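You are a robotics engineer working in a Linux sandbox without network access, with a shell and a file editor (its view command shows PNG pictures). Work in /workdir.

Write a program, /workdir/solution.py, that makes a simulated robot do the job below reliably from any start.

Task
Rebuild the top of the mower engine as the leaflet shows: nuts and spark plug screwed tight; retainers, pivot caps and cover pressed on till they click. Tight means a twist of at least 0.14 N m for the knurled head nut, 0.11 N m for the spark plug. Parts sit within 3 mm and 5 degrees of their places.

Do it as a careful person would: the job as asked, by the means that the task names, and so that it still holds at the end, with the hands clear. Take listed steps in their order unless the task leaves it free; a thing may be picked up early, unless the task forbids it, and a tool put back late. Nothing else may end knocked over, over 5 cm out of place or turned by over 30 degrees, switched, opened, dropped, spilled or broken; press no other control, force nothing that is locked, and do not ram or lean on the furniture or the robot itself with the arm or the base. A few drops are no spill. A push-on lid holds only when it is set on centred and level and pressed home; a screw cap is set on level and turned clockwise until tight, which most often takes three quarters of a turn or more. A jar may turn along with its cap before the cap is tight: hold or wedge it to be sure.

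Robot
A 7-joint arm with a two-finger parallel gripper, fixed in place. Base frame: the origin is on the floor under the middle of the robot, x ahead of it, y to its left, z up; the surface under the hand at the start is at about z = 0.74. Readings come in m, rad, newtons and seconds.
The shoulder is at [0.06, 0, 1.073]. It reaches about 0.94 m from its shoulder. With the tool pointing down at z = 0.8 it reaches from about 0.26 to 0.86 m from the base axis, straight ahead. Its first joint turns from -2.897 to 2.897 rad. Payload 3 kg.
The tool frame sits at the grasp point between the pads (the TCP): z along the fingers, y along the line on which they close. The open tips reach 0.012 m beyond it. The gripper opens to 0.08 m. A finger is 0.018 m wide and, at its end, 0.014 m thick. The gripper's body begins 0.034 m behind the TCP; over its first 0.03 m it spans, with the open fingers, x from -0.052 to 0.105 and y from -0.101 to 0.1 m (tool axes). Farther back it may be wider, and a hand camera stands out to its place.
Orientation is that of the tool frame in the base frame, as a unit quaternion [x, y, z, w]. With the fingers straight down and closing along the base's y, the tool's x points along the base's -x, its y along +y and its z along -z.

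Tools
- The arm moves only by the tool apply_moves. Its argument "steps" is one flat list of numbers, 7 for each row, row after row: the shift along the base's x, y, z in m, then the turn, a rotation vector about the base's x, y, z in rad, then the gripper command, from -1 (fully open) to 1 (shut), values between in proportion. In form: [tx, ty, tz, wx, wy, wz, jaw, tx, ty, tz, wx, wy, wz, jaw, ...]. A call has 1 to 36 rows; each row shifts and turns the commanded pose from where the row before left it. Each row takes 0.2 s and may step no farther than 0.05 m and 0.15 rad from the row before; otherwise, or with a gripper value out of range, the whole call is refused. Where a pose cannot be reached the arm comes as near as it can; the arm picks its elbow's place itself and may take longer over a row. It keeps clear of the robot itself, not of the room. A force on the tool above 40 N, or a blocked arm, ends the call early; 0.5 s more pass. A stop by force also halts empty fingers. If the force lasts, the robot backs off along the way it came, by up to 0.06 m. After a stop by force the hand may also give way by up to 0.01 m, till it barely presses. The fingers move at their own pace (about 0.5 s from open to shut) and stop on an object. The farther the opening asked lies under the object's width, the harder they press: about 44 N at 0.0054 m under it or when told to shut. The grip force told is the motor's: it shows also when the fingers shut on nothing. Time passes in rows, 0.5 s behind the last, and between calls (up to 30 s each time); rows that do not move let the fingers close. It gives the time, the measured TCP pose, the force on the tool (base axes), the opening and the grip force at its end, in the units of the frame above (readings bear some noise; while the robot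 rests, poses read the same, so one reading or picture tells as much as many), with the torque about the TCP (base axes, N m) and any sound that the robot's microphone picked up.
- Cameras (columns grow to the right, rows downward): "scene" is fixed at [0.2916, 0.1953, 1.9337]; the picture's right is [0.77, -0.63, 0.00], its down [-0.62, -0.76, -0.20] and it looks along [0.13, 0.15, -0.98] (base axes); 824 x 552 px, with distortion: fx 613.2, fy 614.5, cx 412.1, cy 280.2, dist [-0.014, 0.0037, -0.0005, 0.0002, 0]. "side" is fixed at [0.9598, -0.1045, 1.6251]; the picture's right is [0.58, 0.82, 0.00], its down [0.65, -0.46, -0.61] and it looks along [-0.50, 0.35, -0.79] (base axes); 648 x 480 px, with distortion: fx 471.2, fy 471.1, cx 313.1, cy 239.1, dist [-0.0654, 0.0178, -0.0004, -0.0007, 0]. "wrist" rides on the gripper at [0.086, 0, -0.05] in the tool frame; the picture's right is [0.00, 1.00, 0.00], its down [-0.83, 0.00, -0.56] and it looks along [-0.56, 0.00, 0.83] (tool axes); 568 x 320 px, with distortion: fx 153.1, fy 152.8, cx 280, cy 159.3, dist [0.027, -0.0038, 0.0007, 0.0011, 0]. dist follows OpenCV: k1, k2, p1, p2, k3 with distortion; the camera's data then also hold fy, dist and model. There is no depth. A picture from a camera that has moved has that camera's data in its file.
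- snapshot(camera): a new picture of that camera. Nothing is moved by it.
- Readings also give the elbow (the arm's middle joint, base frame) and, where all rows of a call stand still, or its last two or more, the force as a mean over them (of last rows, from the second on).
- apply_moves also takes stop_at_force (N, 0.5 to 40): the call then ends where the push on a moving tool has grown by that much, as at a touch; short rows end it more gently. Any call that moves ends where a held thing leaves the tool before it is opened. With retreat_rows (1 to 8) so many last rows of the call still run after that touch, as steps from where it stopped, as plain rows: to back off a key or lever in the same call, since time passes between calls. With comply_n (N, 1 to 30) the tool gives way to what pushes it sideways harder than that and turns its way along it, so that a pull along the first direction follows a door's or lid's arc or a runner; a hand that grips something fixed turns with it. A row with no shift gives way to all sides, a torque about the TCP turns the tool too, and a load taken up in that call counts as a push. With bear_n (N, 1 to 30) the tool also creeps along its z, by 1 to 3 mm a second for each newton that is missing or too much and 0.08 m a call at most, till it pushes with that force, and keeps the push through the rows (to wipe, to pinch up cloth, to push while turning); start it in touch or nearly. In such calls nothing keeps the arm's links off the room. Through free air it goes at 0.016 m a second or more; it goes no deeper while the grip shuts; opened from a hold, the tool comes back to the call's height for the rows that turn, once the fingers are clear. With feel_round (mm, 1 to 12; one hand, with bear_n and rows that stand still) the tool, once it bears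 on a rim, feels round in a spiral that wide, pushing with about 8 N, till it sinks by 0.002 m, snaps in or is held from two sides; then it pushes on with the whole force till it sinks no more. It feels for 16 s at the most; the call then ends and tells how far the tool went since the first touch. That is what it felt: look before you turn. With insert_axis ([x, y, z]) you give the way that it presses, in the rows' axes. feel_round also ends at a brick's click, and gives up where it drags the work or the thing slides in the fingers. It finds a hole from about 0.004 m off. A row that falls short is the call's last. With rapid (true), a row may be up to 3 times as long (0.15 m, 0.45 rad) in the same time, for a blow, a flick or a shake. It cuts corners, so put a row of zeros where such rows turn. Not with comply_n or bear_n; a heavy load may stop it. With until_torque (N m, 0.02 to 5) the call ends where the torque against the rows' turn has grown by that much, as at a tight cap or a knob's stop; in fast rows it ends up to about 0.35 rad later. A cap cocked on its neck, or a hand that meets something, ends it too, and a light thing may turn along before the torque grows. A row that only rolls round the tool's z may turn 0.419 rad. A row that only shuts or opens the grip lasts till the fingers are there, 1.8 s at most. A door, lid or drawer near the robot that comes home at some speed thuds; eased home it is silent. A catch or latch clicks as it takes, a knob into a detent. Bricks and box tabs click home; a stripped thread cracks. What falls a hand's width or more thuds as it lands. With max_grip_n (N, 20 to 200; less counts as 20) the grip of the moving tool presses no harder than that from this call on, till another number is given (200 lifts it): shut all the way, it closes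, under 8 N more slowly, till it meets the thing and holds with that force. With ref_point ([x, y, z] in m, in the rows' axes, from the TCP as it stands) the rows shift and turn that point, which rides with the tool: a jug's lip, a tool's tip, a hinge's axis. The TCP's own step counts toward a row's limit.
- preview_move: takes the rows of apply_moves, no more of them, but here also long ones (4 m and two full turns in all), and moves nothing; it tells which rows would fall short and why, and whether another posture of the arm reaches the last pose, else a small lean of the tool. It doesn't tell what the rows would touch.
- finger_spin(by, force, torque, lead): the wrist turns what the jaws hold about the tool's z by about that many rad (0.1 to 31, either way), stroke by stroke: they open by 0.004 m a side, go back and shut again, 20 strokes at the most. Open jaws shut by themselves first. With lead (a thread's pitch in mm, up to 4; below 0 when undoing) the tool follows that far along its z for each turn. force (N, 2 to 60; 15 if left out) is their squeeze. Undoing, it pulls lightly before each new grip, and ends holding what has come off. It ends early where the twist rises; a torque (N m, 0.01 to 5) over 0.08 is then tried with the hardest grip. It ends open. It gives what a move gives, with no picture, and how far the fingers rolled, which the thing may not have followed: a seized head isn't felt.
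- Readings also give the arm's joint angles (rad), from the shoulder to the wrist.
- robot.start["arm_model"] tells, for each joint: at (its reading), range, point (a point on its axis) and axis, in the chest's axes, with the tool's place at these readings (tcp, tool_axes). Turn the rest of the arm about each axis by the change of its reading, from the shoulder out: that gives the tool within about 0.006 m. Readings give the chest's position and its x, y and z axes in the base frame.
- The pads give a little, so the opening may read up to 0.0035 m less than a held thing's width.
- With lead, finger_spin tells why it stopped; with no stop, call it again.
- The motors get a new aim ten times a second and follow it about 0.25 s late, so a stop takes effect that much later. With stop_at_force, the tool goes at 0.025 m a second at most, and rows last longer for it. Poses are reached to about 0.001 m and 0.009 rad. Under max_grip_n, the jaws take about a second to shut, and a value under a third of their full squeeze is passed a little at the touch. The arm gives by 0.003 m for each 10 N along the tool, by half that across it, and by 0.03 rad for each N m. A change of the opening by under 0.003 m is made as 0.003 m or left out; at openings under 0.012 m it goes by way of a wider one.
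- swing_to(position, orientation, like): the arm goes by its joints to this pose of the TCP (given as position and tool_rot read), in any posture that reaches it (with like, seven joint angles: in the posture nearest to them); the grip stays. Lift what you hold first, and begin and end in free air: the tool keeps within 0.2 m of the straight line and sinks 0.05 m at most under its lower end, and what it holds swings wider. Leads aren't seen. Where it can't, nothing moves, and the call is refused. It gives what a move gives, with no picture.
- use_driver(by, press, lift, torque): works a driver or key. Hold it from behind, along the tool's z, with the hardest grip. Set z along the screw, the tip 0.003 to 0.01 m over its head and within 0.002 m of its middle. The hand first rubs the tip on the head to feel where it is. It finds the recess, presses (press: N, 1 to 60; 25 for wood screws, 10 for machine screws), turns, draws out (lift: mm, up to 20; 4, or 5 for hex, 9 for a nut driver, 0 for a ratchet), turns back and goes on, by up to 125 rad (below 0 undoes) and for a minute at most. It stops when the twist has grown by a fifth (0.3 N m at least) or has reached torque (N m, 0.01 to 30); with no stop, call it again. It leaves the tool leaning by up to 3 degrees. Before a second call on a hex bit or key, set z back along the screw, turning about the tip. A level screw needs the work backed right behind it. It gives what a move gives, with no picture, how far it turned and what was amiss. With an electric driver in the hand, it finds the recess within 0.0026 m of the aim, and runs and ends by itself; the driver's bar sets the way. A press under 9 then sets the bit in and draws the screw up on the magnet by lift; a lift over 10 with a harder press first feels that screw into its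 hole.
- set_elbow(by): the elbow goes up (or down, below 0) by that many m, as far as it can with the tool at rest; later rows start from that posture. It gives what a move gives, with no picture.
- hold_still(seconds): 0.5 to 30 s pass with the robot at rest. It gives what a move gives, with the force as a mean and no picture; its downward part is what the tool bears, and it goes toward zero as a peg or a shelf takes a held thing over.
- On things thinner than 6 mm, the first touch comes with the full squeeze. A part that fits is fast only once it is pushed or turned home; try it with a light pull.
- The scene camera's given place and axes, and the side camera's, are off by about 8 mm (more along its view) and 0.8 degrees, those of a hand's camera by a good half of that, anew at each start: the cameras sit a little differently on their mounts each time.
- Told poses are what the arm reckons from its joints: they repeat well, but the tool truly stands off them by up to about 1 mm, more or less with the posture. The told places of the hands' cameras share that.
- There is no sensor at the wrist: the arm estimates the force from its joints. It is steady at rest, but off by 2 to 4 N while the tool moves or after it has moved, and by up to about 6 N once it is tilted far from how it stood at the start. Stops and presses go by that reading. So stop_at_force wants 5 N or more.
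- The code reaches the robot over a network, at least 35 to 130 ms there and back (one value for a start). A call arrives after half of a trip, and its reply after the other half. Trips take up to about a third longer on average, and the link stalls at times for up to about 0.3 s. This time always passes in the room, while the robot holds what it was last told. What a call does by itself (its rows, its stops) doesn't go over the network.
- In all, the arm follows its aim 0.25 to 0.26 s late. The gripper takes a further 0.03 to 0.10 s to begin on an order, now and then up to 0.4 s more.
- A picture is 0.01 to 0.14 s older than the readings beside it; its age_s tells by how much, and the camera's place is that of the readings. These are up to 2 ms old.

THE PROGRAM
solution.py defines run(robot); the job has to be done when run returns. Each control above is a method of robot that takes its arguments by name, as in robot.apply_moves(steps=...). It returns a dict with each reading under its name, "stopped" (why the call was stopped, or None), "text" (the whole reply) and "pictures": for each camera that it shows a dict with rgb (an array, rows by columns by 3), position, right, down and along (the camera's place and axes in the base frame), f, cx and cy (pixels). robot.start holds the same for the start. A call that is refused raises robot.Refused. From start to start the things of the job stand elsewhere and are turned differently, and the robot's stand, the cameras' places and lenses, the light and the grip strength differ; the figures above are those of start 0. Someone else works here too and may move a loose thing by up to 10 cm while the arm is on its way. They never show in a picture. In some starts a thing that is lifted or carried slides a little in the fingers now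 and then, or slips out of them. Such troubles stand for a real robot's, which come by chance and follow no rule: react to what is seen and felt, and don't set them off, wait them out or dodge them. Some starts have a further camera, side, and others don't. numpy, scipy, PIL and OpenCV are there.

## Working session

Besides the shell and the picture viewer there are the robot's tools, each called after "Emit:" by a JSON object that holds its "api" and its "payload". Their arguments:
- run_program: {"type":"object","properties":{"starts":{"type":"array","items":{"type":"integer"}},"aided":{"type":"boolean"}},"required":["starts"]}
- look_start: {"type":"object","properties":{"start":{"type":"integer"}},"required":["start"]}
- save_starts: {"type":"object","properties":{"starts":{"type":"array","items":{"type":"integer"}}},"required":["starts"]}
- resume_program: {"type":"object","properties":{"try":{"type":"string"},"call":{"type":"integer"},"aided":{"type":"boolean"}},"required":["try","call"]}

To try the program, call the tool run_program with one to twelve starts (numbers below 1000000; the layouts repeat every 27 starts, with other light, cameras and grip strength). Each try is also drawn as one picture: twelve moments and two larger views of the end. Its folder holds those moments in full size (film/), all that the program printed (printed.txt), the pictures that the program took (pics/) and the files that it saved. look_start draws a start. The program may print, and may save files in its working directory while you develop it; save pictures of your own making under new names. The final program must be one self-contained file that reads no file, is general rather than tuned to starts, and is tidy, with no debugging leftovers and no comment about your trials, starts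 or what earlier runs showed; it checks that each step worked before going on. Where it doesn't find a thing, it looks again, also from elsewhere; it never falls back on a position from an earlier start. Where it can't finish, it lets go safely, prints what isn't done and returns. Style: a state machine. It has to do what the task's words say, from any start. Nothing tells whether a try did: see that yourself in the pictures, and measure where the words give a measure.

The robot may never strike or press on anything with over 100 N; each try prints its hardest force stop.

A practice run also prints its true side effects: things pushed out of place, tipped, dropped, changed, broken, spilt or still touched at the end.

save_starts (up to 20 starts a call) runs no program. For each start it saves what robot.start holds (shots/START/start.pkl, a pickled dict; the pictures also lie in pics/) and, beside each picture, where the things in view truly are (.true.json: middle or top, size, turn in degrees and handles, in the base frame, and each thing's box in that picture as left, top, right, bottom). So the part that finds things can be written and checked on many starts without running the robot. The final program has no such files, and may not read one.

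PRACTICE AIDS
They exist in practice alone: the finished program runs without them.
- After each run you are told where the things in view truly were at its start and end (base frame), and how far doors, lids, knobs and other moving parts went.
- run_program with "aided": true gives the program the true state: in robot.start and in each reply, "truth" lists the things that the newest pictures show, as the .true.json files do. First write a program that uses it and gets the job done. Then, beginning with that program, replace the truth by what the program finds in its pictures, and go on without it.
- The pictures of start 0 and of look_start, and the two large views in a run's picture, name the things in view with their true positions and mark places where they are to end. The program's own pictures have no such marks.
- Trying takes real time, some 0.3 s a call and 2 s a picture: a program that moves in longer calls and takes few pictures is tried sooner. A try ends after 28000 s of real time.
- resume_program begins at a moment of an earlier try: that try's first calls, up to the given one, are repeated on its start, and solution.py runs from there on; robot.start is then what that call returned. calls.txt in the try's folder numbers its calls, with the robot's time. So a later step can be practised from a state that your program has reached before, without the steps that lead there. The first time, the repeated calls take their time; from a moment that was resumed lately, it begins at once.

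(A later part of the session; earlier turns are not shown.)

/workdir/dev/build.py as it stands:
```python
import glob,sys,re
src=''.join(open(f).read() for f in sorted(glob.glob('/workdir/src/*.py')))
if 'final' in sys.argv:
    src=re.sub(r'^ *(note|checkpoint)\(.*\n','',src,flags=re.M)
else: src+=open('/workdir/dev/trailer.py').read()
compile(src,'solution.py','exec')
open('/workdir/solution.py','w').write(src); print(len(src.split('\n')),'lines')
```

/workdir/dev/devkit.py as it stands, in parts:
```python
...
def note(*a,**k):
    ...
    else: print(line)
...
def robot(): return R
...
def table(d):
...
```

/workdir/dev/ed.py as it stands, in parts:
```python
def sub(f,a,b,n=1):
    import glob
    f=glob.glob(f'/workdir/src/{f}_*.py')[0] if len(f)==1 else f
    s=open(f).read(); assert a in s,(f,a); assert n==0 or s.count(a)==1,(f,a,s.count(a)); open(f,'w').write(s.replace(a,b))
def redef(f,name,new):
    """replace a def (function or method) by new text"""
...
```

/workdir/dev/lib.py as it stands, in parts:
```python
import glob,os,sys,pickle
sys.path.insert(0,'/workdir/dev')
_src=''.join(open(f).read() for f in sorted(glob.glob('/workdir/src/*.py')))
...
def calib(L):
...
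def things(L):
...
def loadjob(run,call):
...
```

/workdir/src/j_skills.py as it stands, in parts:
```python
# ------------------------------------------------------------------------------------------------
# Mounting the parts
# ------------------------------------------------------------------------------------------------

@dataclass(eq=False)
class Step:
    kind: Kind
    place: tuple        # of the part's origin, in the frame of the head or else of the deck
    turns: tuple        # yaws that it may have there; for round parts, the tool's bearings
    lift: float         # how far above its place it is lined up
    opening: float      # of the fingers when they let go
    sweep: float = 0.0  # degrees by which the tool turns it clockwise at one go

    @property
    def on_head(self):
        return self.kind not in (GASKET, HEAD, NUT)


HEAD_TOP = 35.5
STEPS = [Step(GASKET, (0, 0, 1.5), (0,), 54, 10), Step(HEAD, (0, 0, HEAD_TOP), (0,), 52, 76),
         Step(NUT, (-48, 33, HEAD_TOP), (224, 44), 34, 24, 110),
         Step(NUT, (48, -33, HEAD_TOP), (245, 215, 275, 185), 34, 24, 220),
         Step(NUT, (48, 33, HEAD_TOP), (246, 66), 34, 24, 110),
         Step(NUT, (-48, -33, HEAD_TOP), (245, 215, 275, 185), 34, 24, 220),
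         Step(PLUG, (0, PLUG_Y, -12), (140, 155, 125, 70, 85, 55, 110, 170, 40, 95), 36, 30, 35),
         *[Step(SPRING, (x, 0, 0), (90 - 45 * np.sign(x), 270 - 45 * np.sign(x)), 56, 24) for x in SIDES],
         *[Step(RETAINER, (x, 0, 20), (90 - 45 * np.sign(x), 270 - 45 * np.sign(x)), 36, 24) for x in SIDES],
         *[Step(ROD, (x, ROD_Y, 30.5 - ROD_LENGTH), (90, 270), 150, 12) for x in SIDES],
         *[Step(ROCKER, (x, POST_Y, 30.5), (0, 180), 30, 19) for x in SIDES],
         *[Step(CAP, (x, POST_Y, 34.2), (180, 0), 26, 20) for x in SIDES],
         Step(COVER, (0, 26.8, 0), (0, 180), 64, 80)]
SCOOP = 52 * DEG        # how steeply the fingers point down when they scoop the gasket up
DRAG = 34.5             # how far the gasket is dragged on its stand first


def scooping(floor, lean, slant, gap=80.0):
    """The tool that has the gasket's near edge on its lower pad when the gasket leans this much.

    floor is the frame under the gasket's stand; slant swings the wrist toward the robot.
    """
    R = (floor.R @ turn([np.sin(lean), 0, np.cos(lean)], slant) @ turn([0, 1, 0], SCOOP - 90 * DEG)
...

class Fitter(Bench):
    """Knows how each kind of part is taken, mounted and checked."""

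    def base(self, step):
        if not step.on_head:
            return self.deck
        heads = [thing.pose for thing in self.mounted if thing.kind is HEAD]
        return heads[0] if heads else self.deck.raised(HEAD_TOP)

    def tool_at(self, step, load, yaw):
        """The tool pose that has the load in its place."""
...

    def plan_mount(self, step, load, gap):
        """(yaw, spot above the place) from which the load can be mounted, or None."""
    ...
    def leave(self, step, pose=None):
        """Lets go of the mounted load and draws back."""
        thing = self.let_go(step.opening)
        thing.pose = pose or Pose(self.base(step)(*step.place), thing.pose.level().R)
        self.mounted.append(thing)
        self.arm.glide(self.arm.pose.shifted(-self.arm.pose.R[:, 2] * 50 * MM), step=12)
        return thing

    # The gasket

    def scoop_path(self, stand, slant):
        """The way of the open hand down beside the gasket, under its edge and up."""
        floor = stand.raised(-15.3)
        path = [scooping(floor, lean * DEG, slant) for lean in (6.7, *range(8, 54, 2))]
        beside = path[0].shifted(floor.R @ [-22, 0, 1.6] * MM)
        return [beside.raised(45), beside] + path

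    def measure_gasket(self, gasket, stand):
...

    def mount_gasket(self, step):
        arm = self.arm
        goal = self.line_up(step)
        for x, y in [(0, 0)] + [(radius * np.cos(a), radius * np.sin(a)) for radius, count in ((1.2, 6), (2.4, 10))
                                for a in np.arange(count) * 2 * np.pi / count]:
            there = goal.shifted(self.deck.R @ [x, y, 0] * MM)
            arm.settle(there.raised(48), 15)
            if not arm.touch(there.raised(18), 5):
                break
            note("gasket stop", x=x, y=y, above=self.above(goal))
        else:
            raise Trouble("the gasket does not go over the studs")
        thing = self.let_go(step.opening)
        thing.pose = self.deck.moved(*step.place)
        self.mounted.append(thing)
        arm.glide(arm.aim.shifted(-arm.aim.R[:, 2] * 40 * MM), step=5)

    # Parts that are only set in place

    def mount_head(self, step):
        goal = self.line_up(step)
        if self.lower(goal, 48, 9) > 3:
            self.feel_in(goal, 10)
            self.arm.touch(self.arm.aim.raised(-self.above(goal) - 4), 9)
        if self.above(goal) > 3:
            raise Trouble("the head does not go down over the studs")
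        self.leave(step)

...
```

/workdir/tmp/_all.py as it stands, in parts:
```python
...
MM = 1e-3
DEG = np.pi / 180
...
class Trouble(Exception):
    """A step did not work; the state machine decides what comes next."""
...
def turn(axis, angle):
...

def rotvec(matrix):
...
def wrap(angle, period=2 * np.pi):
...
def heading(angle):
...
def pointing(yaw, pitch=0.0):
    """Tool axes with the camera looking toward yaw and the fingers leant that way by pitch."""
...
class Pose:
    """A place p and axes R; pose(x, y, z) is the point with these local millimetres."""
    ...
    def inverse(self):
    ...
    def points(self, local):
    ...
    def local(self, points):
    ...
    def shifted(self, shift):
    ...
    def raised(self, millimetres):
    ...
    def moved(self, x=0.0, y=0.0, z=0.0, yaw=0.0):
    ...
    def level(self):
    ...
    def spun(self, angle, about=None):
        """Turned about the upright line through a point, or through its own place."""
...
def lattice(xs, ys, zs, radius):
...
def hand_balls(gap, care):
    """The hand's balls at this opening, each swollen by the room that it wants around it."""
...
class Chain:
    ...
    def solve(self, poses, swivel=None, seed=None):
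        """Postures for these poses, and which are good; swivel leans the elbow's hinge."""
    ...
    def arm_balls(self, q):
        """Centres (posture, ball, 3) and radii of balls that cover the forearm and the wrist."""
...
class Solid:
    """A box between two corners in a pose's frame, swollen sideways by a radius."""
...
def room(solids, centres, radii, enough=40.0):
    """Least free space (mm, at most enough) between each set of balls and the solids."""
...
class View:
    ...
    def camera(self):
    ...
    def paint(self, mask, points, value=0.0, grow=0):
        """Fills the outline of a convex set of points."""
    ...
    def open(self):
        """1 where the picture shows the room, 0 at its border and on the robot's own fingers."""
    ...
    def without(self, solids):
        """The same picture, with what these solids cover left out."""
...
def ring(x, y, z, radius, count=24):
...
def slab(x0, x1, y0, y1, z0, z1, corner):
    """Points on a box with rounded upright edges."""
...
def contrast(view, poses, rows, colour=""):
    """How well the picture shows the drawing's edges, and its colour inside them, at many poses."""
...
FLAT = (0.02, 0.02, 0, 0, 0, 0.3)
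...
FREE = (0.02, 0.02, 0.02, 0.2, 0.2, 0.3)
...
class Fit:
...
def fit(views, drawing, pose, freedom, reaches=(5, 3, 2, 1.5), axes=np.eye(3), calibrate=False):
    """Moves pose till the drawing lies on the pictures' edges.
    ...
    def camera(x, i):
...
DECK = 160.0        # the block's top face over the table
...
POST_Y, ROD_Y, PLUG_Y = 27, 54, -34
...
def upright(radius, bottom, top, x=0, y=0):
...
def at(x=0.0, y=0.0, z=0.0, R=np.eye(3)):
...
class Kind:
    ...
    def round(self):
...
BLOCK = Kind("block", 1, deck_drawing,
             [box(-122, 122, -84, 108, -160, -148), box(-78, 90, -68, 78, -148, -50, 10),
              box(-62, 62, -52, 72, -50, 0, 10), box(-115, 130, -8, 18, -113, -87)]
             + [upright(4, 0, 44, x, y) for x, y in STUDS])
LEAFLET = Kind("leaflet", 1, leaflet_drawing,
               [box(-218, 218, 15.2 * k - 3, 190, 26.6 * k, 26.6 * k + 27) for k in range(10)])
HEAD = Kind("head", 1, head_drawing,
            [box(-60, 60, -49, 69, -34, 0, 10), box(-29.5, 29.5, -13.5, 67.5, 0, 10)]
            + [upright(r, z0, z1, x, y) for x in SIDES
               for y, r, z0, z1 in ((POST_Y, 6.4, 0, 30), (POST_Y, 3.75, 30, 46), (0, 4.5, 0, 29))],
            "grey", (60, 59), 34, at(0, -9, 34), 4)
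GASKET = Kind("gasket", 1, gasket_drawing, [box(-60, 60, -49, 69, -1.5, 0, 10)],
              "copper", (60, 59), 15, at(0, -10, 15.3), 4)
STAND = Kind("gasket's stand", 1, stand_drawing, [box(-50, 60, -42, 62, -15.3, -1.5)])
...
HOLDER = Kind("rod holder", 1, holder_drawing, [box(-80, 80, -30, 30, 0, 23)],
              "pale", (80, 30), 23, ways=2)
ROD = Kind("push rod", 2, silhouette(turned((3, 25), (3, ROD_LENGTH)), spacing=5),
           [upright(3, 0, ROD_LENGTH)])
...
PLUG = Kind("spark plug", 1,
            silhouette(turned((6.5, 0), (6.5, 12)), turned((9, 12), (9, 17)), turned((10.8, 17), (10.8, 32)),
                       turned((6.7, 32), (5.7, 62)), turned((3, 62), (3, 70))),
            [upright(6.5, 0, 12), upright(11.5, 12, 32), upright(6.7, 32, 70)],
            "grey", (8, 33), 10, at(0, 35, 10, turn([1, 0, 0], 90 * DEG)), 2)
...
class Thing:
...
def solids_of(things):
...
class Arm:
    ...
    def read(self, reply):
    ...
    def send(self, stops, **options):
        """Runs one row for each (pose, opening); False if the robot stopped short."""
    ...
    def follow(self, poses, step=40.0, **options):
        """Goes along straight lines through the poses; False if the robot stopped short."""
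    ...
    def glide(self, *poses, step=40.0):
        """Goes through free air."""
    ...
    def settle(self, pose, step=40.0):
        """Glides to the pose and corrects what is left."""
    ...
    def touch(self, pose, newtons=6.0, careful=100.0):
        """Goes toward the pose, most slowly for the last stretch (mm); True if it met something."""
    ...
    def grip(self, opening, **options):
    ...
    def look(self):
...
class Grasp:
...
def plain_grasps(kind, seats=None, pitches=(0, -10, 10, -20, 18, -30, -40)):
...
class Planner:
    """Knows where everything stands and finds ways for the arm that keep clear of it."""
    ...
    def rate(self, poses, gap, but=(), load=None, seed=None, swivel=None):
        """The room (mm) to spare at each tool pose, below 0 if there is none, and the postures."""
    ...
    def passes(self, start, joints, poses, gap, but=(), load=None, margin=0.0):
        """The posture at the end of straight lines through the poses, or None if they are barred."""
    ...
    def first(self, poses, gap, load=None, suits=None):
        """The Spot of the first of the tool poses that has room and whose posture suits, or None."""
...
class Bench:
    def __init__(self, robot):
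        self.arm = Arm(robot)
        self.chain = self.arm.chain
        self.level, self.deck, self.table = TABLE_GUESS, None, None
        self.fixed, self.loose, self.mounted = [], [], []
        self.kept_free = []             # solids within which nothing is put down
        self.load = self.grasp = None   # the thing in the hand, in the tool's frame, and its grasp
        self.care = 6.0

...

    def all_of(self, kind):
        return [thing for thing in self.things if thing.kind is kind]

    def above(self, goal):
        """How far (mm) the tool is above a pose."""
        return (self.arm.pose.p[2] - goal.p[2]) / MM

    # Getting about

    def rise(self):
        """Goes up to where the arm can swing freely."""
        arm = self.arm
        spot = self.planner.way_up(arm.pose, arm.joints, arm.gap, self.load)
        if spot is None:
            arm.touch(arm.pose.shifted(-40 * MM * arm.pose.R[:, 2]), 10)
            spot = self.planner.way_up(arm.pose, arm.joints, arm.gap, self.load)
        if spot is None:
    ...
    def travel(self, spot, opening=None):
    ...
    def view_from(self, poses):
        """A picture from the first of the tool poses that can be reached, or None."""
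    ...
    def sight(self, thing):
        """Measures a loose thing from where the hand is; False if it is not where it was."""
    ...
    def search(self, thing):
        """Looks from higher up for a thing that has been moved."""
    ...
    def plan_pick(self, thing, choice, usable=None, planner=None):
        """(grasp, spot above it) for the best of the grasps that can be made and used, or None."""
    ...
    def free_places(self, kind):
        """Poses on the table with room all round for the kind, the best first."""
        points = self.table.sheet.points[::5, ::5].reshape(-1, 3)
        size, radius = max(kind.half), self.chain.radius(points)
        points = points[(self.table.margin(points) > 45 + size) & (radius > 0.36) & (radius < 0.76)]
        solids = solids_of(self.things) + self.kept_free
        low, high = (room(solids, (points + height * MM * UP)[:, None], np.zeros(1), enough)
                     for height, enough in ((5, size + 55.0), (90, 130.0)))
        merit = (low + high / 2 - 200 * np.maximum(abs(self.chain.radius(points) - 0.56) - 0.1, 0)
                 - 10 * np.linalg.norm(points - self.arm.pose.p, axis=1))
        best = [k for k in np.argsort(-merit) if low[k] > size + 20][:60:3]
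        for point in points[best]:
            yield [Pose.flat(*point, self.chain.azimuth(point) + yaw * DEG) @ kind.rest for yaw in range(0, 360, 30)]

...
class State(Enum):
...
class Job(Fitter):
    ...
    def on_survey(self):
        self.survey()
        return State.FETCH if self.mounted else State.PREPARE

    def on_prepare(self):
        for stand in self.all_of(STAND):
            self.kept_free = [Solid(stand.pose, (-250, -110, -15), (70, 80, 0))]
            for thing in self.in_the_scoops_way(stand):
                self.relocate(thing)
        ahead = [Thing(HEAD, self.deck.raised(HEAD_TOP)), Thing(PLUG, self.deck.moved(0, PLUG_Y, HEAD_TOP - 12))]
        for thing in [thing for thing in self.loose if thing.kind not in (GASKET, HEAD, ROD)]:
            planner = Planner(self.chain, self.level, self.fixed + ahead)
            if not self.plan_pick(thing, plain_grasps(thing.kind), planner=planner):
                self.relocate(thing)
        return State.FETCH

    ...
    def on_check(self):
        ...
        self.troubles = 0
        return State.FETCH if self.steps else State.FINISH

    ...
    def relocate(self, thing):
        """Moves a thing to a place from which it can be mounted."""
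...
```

```bash
cd /workdir; cat > tmp/m.py <<'EOF'
import sys,re; sys.path.insert(0,'/workdir/dev')
from ed import *
s=open('/workdir/src/j_skills.py').read()
a=s.index("SCOOP = 52"); b=s.index("class Fitter")
s=s[:a].rstrip()+"\n\n\n"+s[b:]
a=s.index("    # The gasket\n"); b=s.index("    def mount_gasket")
s=s[:a]+s[b:]
s=s.replace("class Fitter(Bench):","class Fitter(Scooper):").replace("    # Parts that are only set in place\n\n","")
s=s.replace("    def mount_gasket","    # Parts that are only set in place\n\n    def mount_gasket")
open('/workdir/src/j_skills.py','w').write(s)
open('/workdir/src/ij_gasket.py','w').write('''# ------------------------------------------------------------------------------------------------
# Taking the gasket. It is wider than the jaws and lies on two rails, so it is tipped up with one
# finger, its far edge caught behind the far rail, until it can be pinched by its faces.
# ------------------------------------------------------------------------------------------------

SCOOP = 52 * DEG        # how steeply the fingers point down when they scoop
SLANTS = np.array([0, 15, 30]) * DEG
RAIL_GAP = 56.0         # of the fingers when they come at a rail, one of them pushing the gasket


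def scooping(stand, lean, slant, gap=80.0):
    """The tool that has the gasket's near edge on its lower pad when the gasket leans this much.

    slant swings the wrist toward the robot.
    """
    R = (stand.R @ turn([np.sin(lean), 0, np.cos(lean)], slant) @ turn([0, 1, 0], SCOOP - 90 * DEG)
         @ pointing(90 * DEG))
    edge = stand(30 - 119 * np.cos(lean), 10, 119 * np.sin(lean) - 8.3)
    pad = [9 * np.sign(slant) * (1 - (lean / SCOOP) ** 2), -np.sign(R[2, 1]) * gap / 2, 0]
    return Pose(edge - R @ pad * MM, R)


def scoop_path(stand, slant):
    """The way of the open hand down beside the gasket, under its edge and up."""
    path = [scooping(stand, lean * DEG, slant) for lean in (6.7, *range(8, 54, 2))]
    beside = path[0].shifted(stand.R @ [-22, 0, 1.6] * MM)
    return [beside.raised(45), beside] + path


def slide_path(way, hold):
    """The way of the hand down before the stand, onto a rail's end and on with the stand."""
    before = way[0].moved(y=-28) @ hold
    return [before.raised(50), before] + [pose @ hold for pose in way]


class Scooper(Bench):
    def __init__(self, robot):
        super().__init__(robot)
        self.stand_moves = []   # (way, hold) for each time that the stand has been slid

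    def start_of(self, path, gap, planner=None):
        """The Spot from which the hand can run along a path at the gasket's stand, or None."""
        planner = planner or self.planner
        but = self.all_of(GASKET) + self.all_of(STAND)
        return planner.first(path[:1], gap, suits=lambda pose, joints: joints[3] > 0.85 and planner.passes(
            pose, joints, path[1:], gap, but) is not None)

    def plan_scoop(self, stand):
        """(way, hold, slant): how to slide the stand, if at all, so that the scoop can be made."""
        planner = Planner(self.chain, self.level, self.fixed)
        solids = solids_of(thing for thing in self.fixed if thing is not stand)
        for slant in SLANTS:
            if self.start_of(scoop_path(stand.pose, slant), 80, planner):
                return [], None, slant
        for angle, pull, aside in itertools.product(range(0, 100, 20), (50, 90), (0, 30, -30)):
            there = stand.pose.moved(aside, -pull)
            way = [stand.pose] + [there.spun(a * DEG, there(0, 10)) for a in range(0, angle + 1, 10)]
            rim = np.array([pose.points(slab(-60, 60, -40, 91, -10, 0, 10)) for pose in way[1:]])
            if room(solids, rim, np.zeros(1)).min() < 8 or not self.start_of(scoop_path(way[-1], 0), 80, planner):
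                continue
            for x, pitch in itertools.product((-35, 35), (0, 12)):
                hold = at(x, -38, -11.3, pointing(90 * DEG, pitch * DEG)) @ at(z=-12)
                if self.start_of(slide_path(way, hold), RAIL_GAP, planner):
                    return way, hold, 0.0
        raise Trouble("the gasket cannot be scooped up")

    def scoop_room(self, stand, way, hold, slant):
        """(centres, radii) of balls that cover what the hand, the arm and the gasket will sweep."""
        paths = [(scoop_path((way or [stand.pose])[-1], slant), 80)]
        sweeps = []
        if way:
            paths.append((slide_path(way, hold), RAIL_GAP))
            rim = lattice(np.linspace(-55, 55, 5), np.linspace(-45, 85, 6), (-8,), 12)
            sweeps.append((np.array([pose.points(rim[:, :3]) for pose in way]), rim[:, 3]))
        for path, gap in paths:
            balls = hand_balls(gap, 6)
            centres, radii = self.chain.arm_balls(self.chain.solve(path, 0.0)[0])
            sweeps += [(np.array([pose.points(balls[:, :3]) for pose in path]), balls[:, 3] + 4),
                       (centres, radii + 14)]
        return sweeps

    def slide_stand(self, way, hold):
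        """Takes the stand by the near end of a rail and slides it over the table."""
        arm, (stand,) = self.arm, self.all_of(STAND)
        path = slide_path(way, hold)
        spot = self.start_of(path, RAIL_GAP)
        if spot is None:
            raise Trouble("there is no room to slide the gasket's stand")
        self.travel(spot, RAIL_GAP)
        arm.settle(path[1].raised(16))
        if arm.touch(path[1], 8, 5) or arm.touch(way[0].moved(y=2) @ hold, 10):
            raise Trouble("the fingers met something on their way to the gasket's stand")
        arm.glide(path[2])
        arm.grip(arm.SHUT)
        note("rail", gap=arm.gap)
        if not 6 < arm.gap < 13:
            raise Trouble("the fingers did not close on the stand's rail")
        if not arm.follow(path[3:], 8):
            raise Trouble("the gasket's stand met something")
        stand.pose = way[-1]
        arm.grip(24)
        arm.glide(way[-1].moved(y=-5) @ hold, way[-1].moved(y=-5, z=50) @ hold, step=15)

    def return_stand(self):
        while self.stand_moves:
            way, hold = self.stand_moves.pop()
            self.slide_stand(way[::-1], at(y=10) @ hold)

    def measure_gasket(self, gasket, stand):
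        """Looks how the gasket lies on its stand, and where that stands."""
        azimuth = self.chain.azimuth(stand.pose.p)
        view = self.view_from(
            [Pose(stand.pose(-15, 10, 85), pointing(stand.pose.yaw + 90 * DEG))]
            + [Pose(stand.pose(-15, 10, 95) - back * MM * heading(azimuth), pointing(azimuth)) for back in (0, 30, 60)])
        if view is None:
            raise Trouble("the gasket is out of reach")
        if stand.pose is gasket.pose:
            seen = self.sight(gasket)
            if not seen:
                self.search(gasket)
            stand.pose = gasket.pose
            return seen
        for thing, freedom in ((gasket, FREE), (stand, FLAT)):
            poses = [thing.pose.level().moved(x, y, 0, yaw * DEG) for x in np.arange(-21, 22, 1.5)
                     for y in np.arange(-12, 13, 2) for yaw in range(-9, 10, 3)]
            rows = thing.kind.drawing(thing.pose.local(view.camera.p))
            found = fit([view], thing.kind.drawing, poses[np.argmax(contrast(view, poses, rows, thing.kind.colour))], freedom)
            note("measure", thing.kind.name, match=found.match, seen=found.seen, at=thing.pose.local(found.pose.p), turn=rotvec(thing.pose.R.T @ found.pose.R) / DEG)
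            if found.match > 0.5:
                thing.pose = found.pose
            elif thing is gasket:
                raise Trouble("the gasket is not where it was")
            view = view.without(gasket.solids)
            view.paint(view.open, gasket.pose.points(ring(0, 0, 0, 31.5)), 1.0)
        return True

    def drag_gasket(self, gasket, stand):
        """Strokes the gasket along its stand till its far edge is clear of the far rail."""
        arm = self.arm
        for _ in range(8):
            if not self.measure_gasket(gasket, stand):
                continue
            left = np.array([-34.5, 0, 0]) - stand.pose.local(gasket.pose.p) * [1, 1, 0]
            note("offset", left=left, yaw=wrap(gasket.pose.yaw - stand.pose.yaw) / DEG)
            if abs(left[0]) < 3 and abs(left[1]) < 7:
                return
            stroke = 1.5 * left * min(1, 33 / np.linalg.norm(left))
            end = Pose(stand.pose(-30, 10, 12), pointing(stand.pose.yaw + 90 * DEG))
            start = end.shifted(stand.pose.R @ -stroke * MM)
            spot = self.start_of([start.raised(30), start, end], arm.SHUT)
            if spot is None:
                raise Trouble("the gasket is out of reach")
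            self.travel(spot, arm.SHUT)
            arm.settle(start.raised(7))
            if not arm.touch(start.raised(-4), 5):
                raise Trouble("the fingers did not find the gasket")
            note("gasket touch", above=self.above(end))
            arm.follow([arm.aim.raised(-0.8), end.raised(self.above(end) - 0.8)], 3)
            gasket.pose = gasket.pose.shifted(stand.pose.R @ stroke * 0.6 * MM)
            arm.glide(arm.aim.raised(15))
        raise Trouble("the gasket does not slide on its stand")

    def take_gasket(self, gasket):
        arm, (stand,) = self.arm, self.all_of(STAND)
        self.drag_gasket(gasket, stand)
        middle = stand.pose.moved(0, stand.pose.local(gasket.pose.p)[1])
        for slant in SLANTS:
            path = scoop_path(middle, slant)
            spot = self.start_of(path, 80)
            if spot:
                break
        else:
            raise Trouble("there is no room to scoop the gasket up")
        self.travel(spot, 80)
        arm.settle(path[1], 10)
        if arm.touch(path[2], 7) or not arm.send([(pose, 80.0) for pose in path[3:] + path[-1:]]):
            raise Trouble("the finger did not get under the gasket")
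        view = arm.look()
        found = max((fit([view], gasket_drawing, middle @ at(x, 0, -8.3, turn([0, 1, 0], lean * DEG)) @ at(-60, 0, 1.5),
                         FREE, (5, 4, 3, 2, 1.5, 1.5)) for x in (30, 33, 36, 39) for lean in (53, 51, 49)),
                    key=lambda found: found.match)
        seen = arm.pose.inverse() @ found.pose
        note("leaning", slant=slant / DEG, match=found.match, seen=found.seen, edge=seen(-60, 10) / MM, turn=rotvec(middle.R.T @ found.pose.R) / DEG, foot=middle.local(found.pose(60, 10)))
        if found.match < 0.5:
            arm.send([(pose, 80.0) for pose in path[:0:-1]])
            raise Trouble("the gasket did not tip up")
        arm.send([(scooping(middle, SCOOP, slant, gap), gap) for gap in range(72, 0, -8)])
        arm.grip(arm.SHUT)
        note("pinch", gap=arm.gap)
        if arm.gap < 0.3:
            raise Trouble("the fingers did not close on the gasket")
        straighten = turn(np.cross(seen.R[:, 2], [0, np.sign(seen.R[1, 2]), 0]), 1)
        pose = Pose(seen(-60, 10) * [1, 0, 1], straighten @ seen.R).moved(60, -10, 0.75)
        self.loose.remove(gasket)
        self.hold(GASKET, Grasp(pose.inverse(), pose.inverse(), 1.5, 10), pose)
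        arm.glide(arm.aim.raised(40), step=10)


''')
import os; os.rename('/workdir/src/ij_gasket.py','/workdir/src/ik_gasket.py')
sub('i',"        self.kept_free = []             # solids within which nothing is put down\n","        self.kept_free = []             # (centres, radii) of balls within which nothing is put down\n")
sub('i',"solids = solids_of(self.things) + self.kept_free","solids = solids_of(self.things)")
sub('i','''        best = [k for k in np.argsort(-merit) if low[k] > size + 20][:60:3]
        for point in points[best]:
''','''        best = (points[k] for k in np.argsort(-merit) if low[k] > size + 20
                and not self.in_the_way([Solid(Pose(points[k]), *upright(1.5 * size + 10, 0, 2 * size + 15))]))
        for point in itertools.islice(best, 0, 60, 3):
''')
sub('i','''    # Getting about
''','''    def in_the_way(self, solids):
        return any(room(solids, centres, radii).min() < 0 for centres, radii in self.kept_free)

    # Getting about
''')
redef('k','on_prepare','''
    def on_prepare(self):
        if self.steps[0].kind is GASKET:
            self.make_room_for_gasket()
        elif self.steps[0].kind is HEAD:
            self.return_stand()
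            self.kept_free = []
            self.clear_corners()
        return State.FETCH
''')
redef('k','in_the_scoops_way','''
    def make_room_for_gasket(self):
        """Clears what would be in the way of the scoop, and brings the stand within reach."""
        (gasket,), (stand,) = self.all_of(GASKET), self.all_of(STAND)
        way, hold, slant = self.plan_scoop(stand)
        self.kept_free = self.scoop_room(stand, way, hold, slant)
        for thing in [thing for thing in self.loose if thing is not gasket and self.in_the_way(thing.solids)]:
            self.relocate(thing)
        if way:
            if not self.measure_gasket(gasket, stand):
                raise Trouble("the gasket has been moved")
            way[0] = stand.pose
            self.stand_moves.append((way, hold))
            self.slide_stand(way, hold)
            gasket.pose = stand.pose.moved(y=20)

    def clear_corners(self):
        """Moves the parts that could not be reached any more once the head is on."""
        ahead = [Thing(HEAD, self.deck.raised(HEAD_TOP)), Thing(PLUG, self.deck.moved(0, PLUG_Y, HEAD_TOP - 12))]
        planner = Planner(self.chain, self.level, self.fixed + ahead)
        for thing in [thing for thing in self.loose if thing.kind not in (HEAD, ROD)]:
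            if not self.plan_pick(thing, plain_grasps(thing.kind), planner=planner):
                self.relocate(thing)
''')
sub('k',"        return State.FETCH if self.mounted else State.PREPARE","        return State.PREPARE")
sub('k',"        return State.FETCH if self.steps else State.FINISH","        return State.PREPARE if self.steps else State.FINISH")
sub('/workdir/dev/ed.py',"f'/workdir/src/{f}_*.py')[0] if len(f)==1","f'/workdir/src/{f}_*.py')[0] if len(f)<=2")
EOF
python tmp/m.py; python dev/build.py; cat > tmp/t.py <<'EOF'
import sys,time; sys.path.insert(0,'/workdir/dev')
from lib import *
job=loadjob('045_start2',112); job.chain.effort=0
for L in range(27):
    deck,m=calib(L); T=things(L); g=[t for t in T if t.kind is GASKET][0]; job.level=deck(z=-DECK)[2]; job.chain.effort=0; t0=time.time()
    stand=Thing(STAND,g.pose)
    job.deck=deck; job.fixed=[t for t in T if t.kind in (BLOCK,LEAFLET,HOLDER)]+[stand]; job.loose=[t for t in T if t not in job.fixed]; job.mounted=[]; job.load=None
    try: way,hold,slant=job.plan_scoop(stand)
    except Trouble as e: print(L,e); continue
    job.kept_free=job.scoop_room(stand,way,hold,slant)
    bl=[t.kind.name for t in job.loose if t is not g and job.in_the_way(t.solids)]
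    tool=scooping(at(),SCOOP,slant,0); gp=at(30,0,-8.3,turn([0,1,0],SCOOP))@at(-59,0,.75); load=Thing(GASKET,tool.inverse()@gp)
    p=job.plan_mount(STEPS[0],load,1.5); low=None
    if p: low=job.planner.rate([job.tool_at(STEPS[0],load,0).raised(16)],10,seed=p[1].joints)[0].round(0)
    print(L,'slant %.0f'%(slant/DEG),(g.pose.local(way[-1].p).round(0),round((way[-1].yaw-g.pose.yaw)/DEG),(hold.p*1e3).round(0)) if way else '',bl,'mount',bool(p),low,p and p[1].joints.round(1),'%.1fs'%(time.time()-t0))
EOF
python tmp/t.py
```

```text
2170 lines
0 slant 15  ['cover'] mount True [-6.] [ 1.2  0.6 -0.   1.8 -1.4  1.7  0.9] 0.1s
1 slant 0 (array([ 30., -90.,   0.]), 0, array([-35., -38.,   1.])) ['head', 'cover'] mount True [-6.] [ 0.8  0.9 -0.   1.4 -1.   2.2  0.9] 0.5s
2 slant 0 (array([  0., -90.,   0.]), 0, array([-35., -38.,   1.])) ['head', 'cover'] mount True [-6.] [ 0.4  0.9 -0.   1.4 -1.3  1.9  0.8] 0.4s
3 slant 0  [] mount True [-6.] [ 1.3  0.8 -0.   1.5 -1.2  1.9  0.8] 0.1s
4 slant 30  ['rocker'] mount False None None 0.1s
5 slant 0  ['cover'] mount True [-6.] [ 0.3  0.8 -0.   1.6 -1.4  1.8  0.8] 0.1s
6 slant 0  ['rocker'] mount True [-6.] [ 1.3  0.6 -0.   2.  -1.1  1.9  1. ] 0.1s
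7 slant 30  [] mount False None None 0.2s
8 slant 0 (array([ 39., -45.,   0.]), 60, array([-35., -40.,   0.])) ['head', 'cover', 'rocker'] mount False None None 1.4s
9 slant 0  [] mount True [-6.] [ 0.5  0.4 -0.   2.2 -1.1  1.8  1.1] 0.1s
10 slant 0  [] mount True [-6.] [-0.1  0.2 -0.   2.6 -1.7  1.5  1.2] 0.1s
11 slant 0  [] mount True [-6.] [ 1.1  0.8 -0.   1.5 -1.3  1.8  0.8] 0.1s
12 slant 0 (array([ 30., -90.,   0.]), 0, array([-35., -38.,   1.])) ['head', 'cover'] mount True [-6.] [ 0.4  0.8 -0.   1.5 -1.3  1.8  0.8] 0.5s
13 slant 0 (array([  3., -49.,   0.]), 20, array([-35., -38.,   1.])) ['head', 'rocker'] mount True [-6.] [ 1.4  1.  -0.   1.2 -1.2  2.1  0.7] 0.6s
14 slant 30  ['rocker'] mount False None None 0.2s
15 slant 0  [] mount True [-6.] [ 1.4  0.6 -0.   1.9 -1.1  1.9  1. ] 0.1s
16 slant 15  ['rocker'] mount True [-6.] [ 1.4  0.7 -0.   1.8 -1.3  1.8  0.9] 0.1s
17 slant 0  ['cover'] mount True [-6.] [ 1.3  0.8 -0.   1.5 -1.2  1.9  0.8] 0.1s
18 slant 30  ['rocker'] mount False None None 0.1s
19 slant 0  [] mount True [-6.] [-0.3  0.5 -0.   2.  -1.2  1.8  1. ] 0.1s
20 slant 0  ['rocker'] mount True [-6.] [ 1.2  0.5 -0.   2.1 -1.2  1.8  1. ] 0.1s
21 slant 0  ['rocker'] mount True [-6.] [ 1.2  0.6 -0.   1.9 -1.3  1.8  1. ] 0.1s
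22 slant 0  ['head'] mount True [-6.] [ 1.5  0.8 -0.   1.6 -1.   2.1  0.9] 0.1s
23 slant 15  [] mount True [-6.] [ 1.4  0.7 -0.   1.8 -1.3  1.8  0.9] 0.1s
24 slant 0  [] mount True [-6.] [ 1.4  0.8 -0.   1.6 -1.1  2.   0.9] 0.1s
25 slant 0 (array([  3., -89.,   0.]), 20, array([-35., -38.,   1.])) ['head'] mount True [-6.] [ 1.   0.9 -0.   1.3 -0.8  2.3  1. ] 0.6s
26 slant 0  ['rocker'] mount True [-6.] [ 1.2  0.8 -0.   1.6 -1.2  1.9  0.9] 0.1s
```

```bash
cd /workdir; wc -l src/*; cat src/a_base.py src/b_kin.py
```

```text
   115 src/a_base.py
   153 src/b_kin.py
   160 src/c_view.py
   186 src/d_fit.py
   148 src/e_parts.py
   134 src/f_find.py
   121 src/g_arm.py
   209 src/h_plan.py
   282 src/i_bench.py
   198 src/ik_gasket.py
   328 src/j_skills.py
   127 src/k_job.py
  2161 total
"""Rebuilds the top of a mower engine: gasket, head, nuts, plug, valve gear and cover.

Lengths are metres in the robot's base frame, except for the drawings of the parts and of the
hand, which are in millimetres. The engine's frame has its origin in the middle of the bore, +y
toward the push rod holes and +z up; the gasket and the head use the same frame.
"""
import itertools
from copy import copy
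from dataclasses import dataclass, field, replace
from enum import Enum, auto

import cv2
import numpy as np
from scipy import ndimage
from scipy.spatial.transform import Rotation

MM = 1e-3
DEG = np.pi / 180
UP = np.array([0.0, 0.0, 1.0])


class Trouble(Exception):
    """A step did not work; the state machine decides what comes next."""


# ------------------------------------------------------------------------------------------------
# Poses
# ------------------------------------------------------------------------------------------------

def turn(axis, angle):
    return Rotation.from_rotvec(np.multiply(axis, angle)).as_matrix()


def rotvec(matrix):
    return Rotation.from_matrix(matrix).as_rotvec()


def wrap(angle, period=2 * np.pi):
    return (angle + period / 2) % period - period / 2


def unit(v):
    return np.asarray(v, float) / (np.linalg.norm(v, axis=-1, keepdims=True) + 1e-12)


def heading(angle):
    return np.array([np.cos(angle), np.sin(angle), 0.0])


def pointing(yaw, pitch=0.0):
    """Tool axes with the camera looking toward yaw and the fingers leant that way by pitch."""
    return turn(UP, yaw) @ turn([0, -1, 0], pitch) @ np.diag([-1.0, 1.0, -1.0])


def bearing(R):
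    """The yaw toward which the camera of a tool with these axes looks."""
    return Pose(UP, R @ pointing(0).T).yaw


class Pose:
    """A place p and axes R; pose(x, y, z) is the point with these local millimetres."""

    def __init__(self, p, R=np.eye(3)):
        self.p, self.R = np.array(p, float), np.array(R, float)

    @staticmethod
    def flat(x, y, z, yaw=0.0):
        return Pose([x, y, z], turn(UP, yaw))

    @property
    def yaw(self):
        return np.arctan2(self.R[1, 0] - self.R[0, 1], self.R[0, 0] + self.R[1, 1])

    @property
    def tilt(self):
        return np.arccos(np.clip(self.R[2, 2], -1, 1))

    def __call__(self, x=0.0, y=0.0, z=0.0):
        return self.p + self.R @ [x, y, z] * MM

    def __matmul__(self, other):
        return Pose(self.p + self.R @ other.p, self.R @ other.R)

    def inverse(self):
        return Pose(-self.R.T @ self.p, self.R.T)

    def points(self, local):
        return self.p + np.asarray(local) @ self.R.T * MM

    def local(self, points):
        return (np.asarray(points) - self.p) @ self.R / MM

    def shifted(self, shift):
        return Pose(self.p + shift, self.R)

    def raised(self, millimetres):
        return self.shifted(UP * millimetres * MM)

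    def moved(self, x=0.0, y=0.0, z=0.0, yaw=0.0):
        return Pose(self(x, y, z), self.R @ turn(UP, yaw))

    def level(self):
        return Pose(self.p, turn(UP, self.yaw))

    def spun(self, angle, about=None):
        """Turned about the upright line through a point, or through its own place."""
        about = self.p if about is None else about
        return Pose(about + turn(UP, angle) @ (self.p - about), turn(UP, angle) @ self.R)


def apart(a, b):
    """Horizontal distance in millimetres."""
    return float(np.linalg.norm((np.asarray(a) - b)[:2])) / MM


# ------------------------------------------------------------------------------------------------
# The arm's shape and its joints
# ------------------------------------------------------------------------------------------------

def lattice(xs, ys, zs, radius):
    return np.array([(x, y, z, radius) for x in xs for y in ys for z in zs], float)


# Balls (x, y, z, radius) in the tool frame. FINGER is the +y finger with the jaws shut.
FINGER = np.vstack([lattice((-9, 0, 9), (0, 7, 14), (12,), 0)]
                   + [lattice((-4.5, 4.5), (4.5, thick - 4.5), (z,), 4.6) for z, thick in
                      ((7, 14), (1, 14.5), (-5, 16), (-12, 19), (-19, 22), (-26, 25), (-32, 27))])
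HAND = np.vstack([lattice(np.linspace(-22, 22, 5), np.linspace(-100, 100, 21), (-35,), 1),
                  lattice((-14, 14), np.linspace(-88, 88, 9), (-52, -76), 16),
                  lattice((0,), np.linspace(-70, 70, 7), (-98,), 33),
                  lattice((-42,), (-12, 0, 12), (-50, -65, -80), 12),
                  lattice((-52,), (-22, 0, 22), (-40,), 0),
                  lattice((93,), (0,), (-61,), 24), lattice((45, 70), (-8, 8), (-72, -95), 20),
                  lattice((0,), (0,), (-140, -175, -210, -245), 49)])
# Balls along the forearm (toward the wrist, along the wrist's hinge, radius) from the wrist.
FOREARM = np.array([(-384, 0, 62), (-340, 0, 60), (-300, 0, 58), (-260, 0, 58), (-220, 8, 56),
                    (-185, 35, 46), (-150, 68, 38), (-115, 82, 38), (-80, 86, 40), (-45, 84, 46),
                    (0, 74, 56), (0, 35, 52), (0, -5, 54)], float)


def hand_balls(gap, care):
    """The hand's balls at this opening, each swollen by the room that it wants around it."""
    finger = FINGER + [0, gap / 2, 0, 1.5]
    return np.vstack([finger, finger * [1, -1, 1, 1], HAND + [0, 0, 0, care]])


class Chain:
    """Forward and inverse kinematics from the robot's own description, for many poses at once."""

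    JOINT_ROOM = np.array([0.1, 0.1, 0.1, 0.1, 0.1, 0.1, 0.2])
    MOST_EFFORT = 5000      # solutions that a search for one move may ask for

    def __init__(self, start):
        model = start["arm_model"]
        chest = Pose(start["chest position"], np.transpose(start["chest axes"]))
        self.at = np.array(model["at"])
        self.low, self.high = np.transpose(model["range"])
        self.point = chest.points(np.array(model["point"]) / MM)
        self.axis = unit(np.array(model["axis"]) @ chest.R.T)
        self.tool = chest @ Pose(model["tcp"], Rotation.from_matrix(
            np.transpose(model["tool_axes"])).as_matrix())
        self.shoulder = self.point[1]
        self.effort = 0
        self.cross = np.array([np.cross(np.eye(3), a) for a in self.axis])

    def azimuth(self, p):
        return np.arctan2(p[..., 1] - self.shoulder[1], p[..., 0] - self.shoulder[0])

    def radius(self, p):
        return np.linalg.norm((p - self.shoulder)[..., :2], axis=-1)

    def forward(self, q):
        """Tool places, tool axes, joint points and joint axes for the postures q."""
        R, t = np.tile(np.eye(3), (len(q), 1, 1)), np.zeros((len(q), 3))
        points, axes = [], []
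        for point, axis, K, angle in zip(self.point, self.axis, self.cross, (q - self.at).T):
            points.append(R @ point + t)
            axes.append(R @ axis)
            angle = angle[:, None, None]
            R = R @ (np.eye(3) + np.sin(angle) * K + (1 - np.cos(angle)) * (K @ K))
            t = points[-1] - R @ point
        return R @ self.tool.p + t, R @ self.tool.R, np.stack(points, 1), np.stack(axes, 1)

    def guess(self, p, R):
        """A plain elbow-up posture near each pose, with the last joint inside its range."""
        azimuth = self.azimuth(p - 0.2 * R[:, :, 2])
        q = np.tile([0.0, 0.4, 0.0, 1.8, 0.0, 0.94, 0.0], (len(p), 1))
        q[:, 0] = azimuth
        ahead = self.forward(q)[1]
        roll = np.arctan2(np.sum(R[:, :, 0] * ahead[:, :, 1] - R[:, :, 1] * ahead[:, :, 0], 1),
                          np.sum(R[:, :, 0] * ahead[:, :, 0] + R[:, :, 1] * ahead[:, :, 1], 1))
        middle = (self.low[6] + self.high[6]) / 2
        q[:, 6] = middle + wrap(roll - middle)
        return q

    def solve(self, poses, swivel=None, seed=None):
        """Postures for these poses, and which are good; swivel leans the elbow's hinge."""
        self.effort += 1
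        if self.effort % self.MOST_EFFORT == 0:
            raise Trouble("no way for the arm was found")
        p, R = np.array([pose.p for pose in poses]), np.array([pose.R for pose in poses])
        q = self.guess(p, R) if seed is None else seed
        if swivel is None:
            swivel = self.forward(q)[3][:, 3, 2]
        for _ in range(40):
            at, axes_now, points, axes = self.forward(q)
            error = np.c_[p - at, 0.3 * rotvec(R @ axes_now.transpose(0, 2, 1)),
                          0.1 * (swivel - axes[:, 3, 2])]
            if abs(error).max() < 2e-5:
                break
            lean = np.cross(axes, axes[:, 3:4])[:, :, 2:] * (np.arange(7) < 3)[:, None]
            J = np.concatenate([np.cross(axes, at[:, None] - points), 0.3 * axes, 0.1 * lean], 2)
            step = np.linalg.solve(J @ J.transpose(0, 2, 1) + 1e-4 * np.eye(7),
                                   J @ error[:, :, None])[:, :, 0]
            step /= np.maximum(1, abs(step).max(1, keepdims=True) / 0.4)
            q = np.clip(q + step, self.low + self.JOINT_ROOM, self.high - self.JOINT_ROOM)
        return q, (abs(error[:, :6]).max(1) < 5e-4) & (q[:, 3] > 0.62)

    def arm_balls(self, q):
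        """Centres (posture, ball, 3) and radii of balls that cover the forearm and the wrist."""
        _, _, points, axes = self.forward(q)
        wrist, along, hinge = points[:, 5, None], axes[:, 4, None], axes[:, 5, None]
        centres = wrist + (FOREARM[:, :1] * along + FOREARM[:, 1:2] * hinge) * MM
        elbow = points[:, 3, None] + np.array([[-55], [55]]) * axes[:, 3, None] * MM
        return np.concatenate([centres, elbow], 1), np.r_[FOREARM[:, 2], 62, 62]


# ------------------------------------------------------------------------------------------------
# Obstacles
# ------------------------------------------------------------------------------------------------

def box_points(low, high):
    return np.array(list(itertools.product(*zip(low, high))), float)


class Solid:
    """A box between two corners in a pose's frame, swollen sideways by a radius."""

    def __init__(self, pose, low, high, radius=0.0):
        low, high = np.array(low, float), np.array(high, float)
        self.pose = Pose(pose(*(low + high) / 2), pose.R)
        self.half, self.radius = (high - low) / 2, radius
        self.reach = np.linalg.norm(self.half) + radius

    def corners(self):
        half = self.half + [self.radius, self.radius, 0]
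        return self.pose.points(box_points(-half, half))

    def distance(self, points):
        """Signed distance in millimetres."""
        d = abs(self.pose.local(points)) - self.half
        side = (np.hypot(np.maximum(d[..., 0], 0), np.maximum(d[..., 1], 0))
                + np.minimum(np.maximum(d[..., 0], d[..., 1]), 0) - self.radius)
        return (np.hypot(np.maximum(side, 0), np.maximum(d[..., 2], 0))
                + np.minimum(np.maximum(side, d[..., 2]), 0))


def room(solids, centres, radii, enough=40.0):
    """Least free space (mm, at most enough) between each set of balls and the solids."""
    least = np.full(len(centres), enough)
    low, high = centres.min((0, 1)), centres.max((0, 1))
    for solid in solids:
        nearest = np.clip(solid.pose.p, low, high)
        if np.linalg.norm(nearest - solid.pose.p) / MM < solid.reach + radii.max() + enough:
            least = np.minimum(least, (solid.distance(centres) - radii).min(1))
    return least
```

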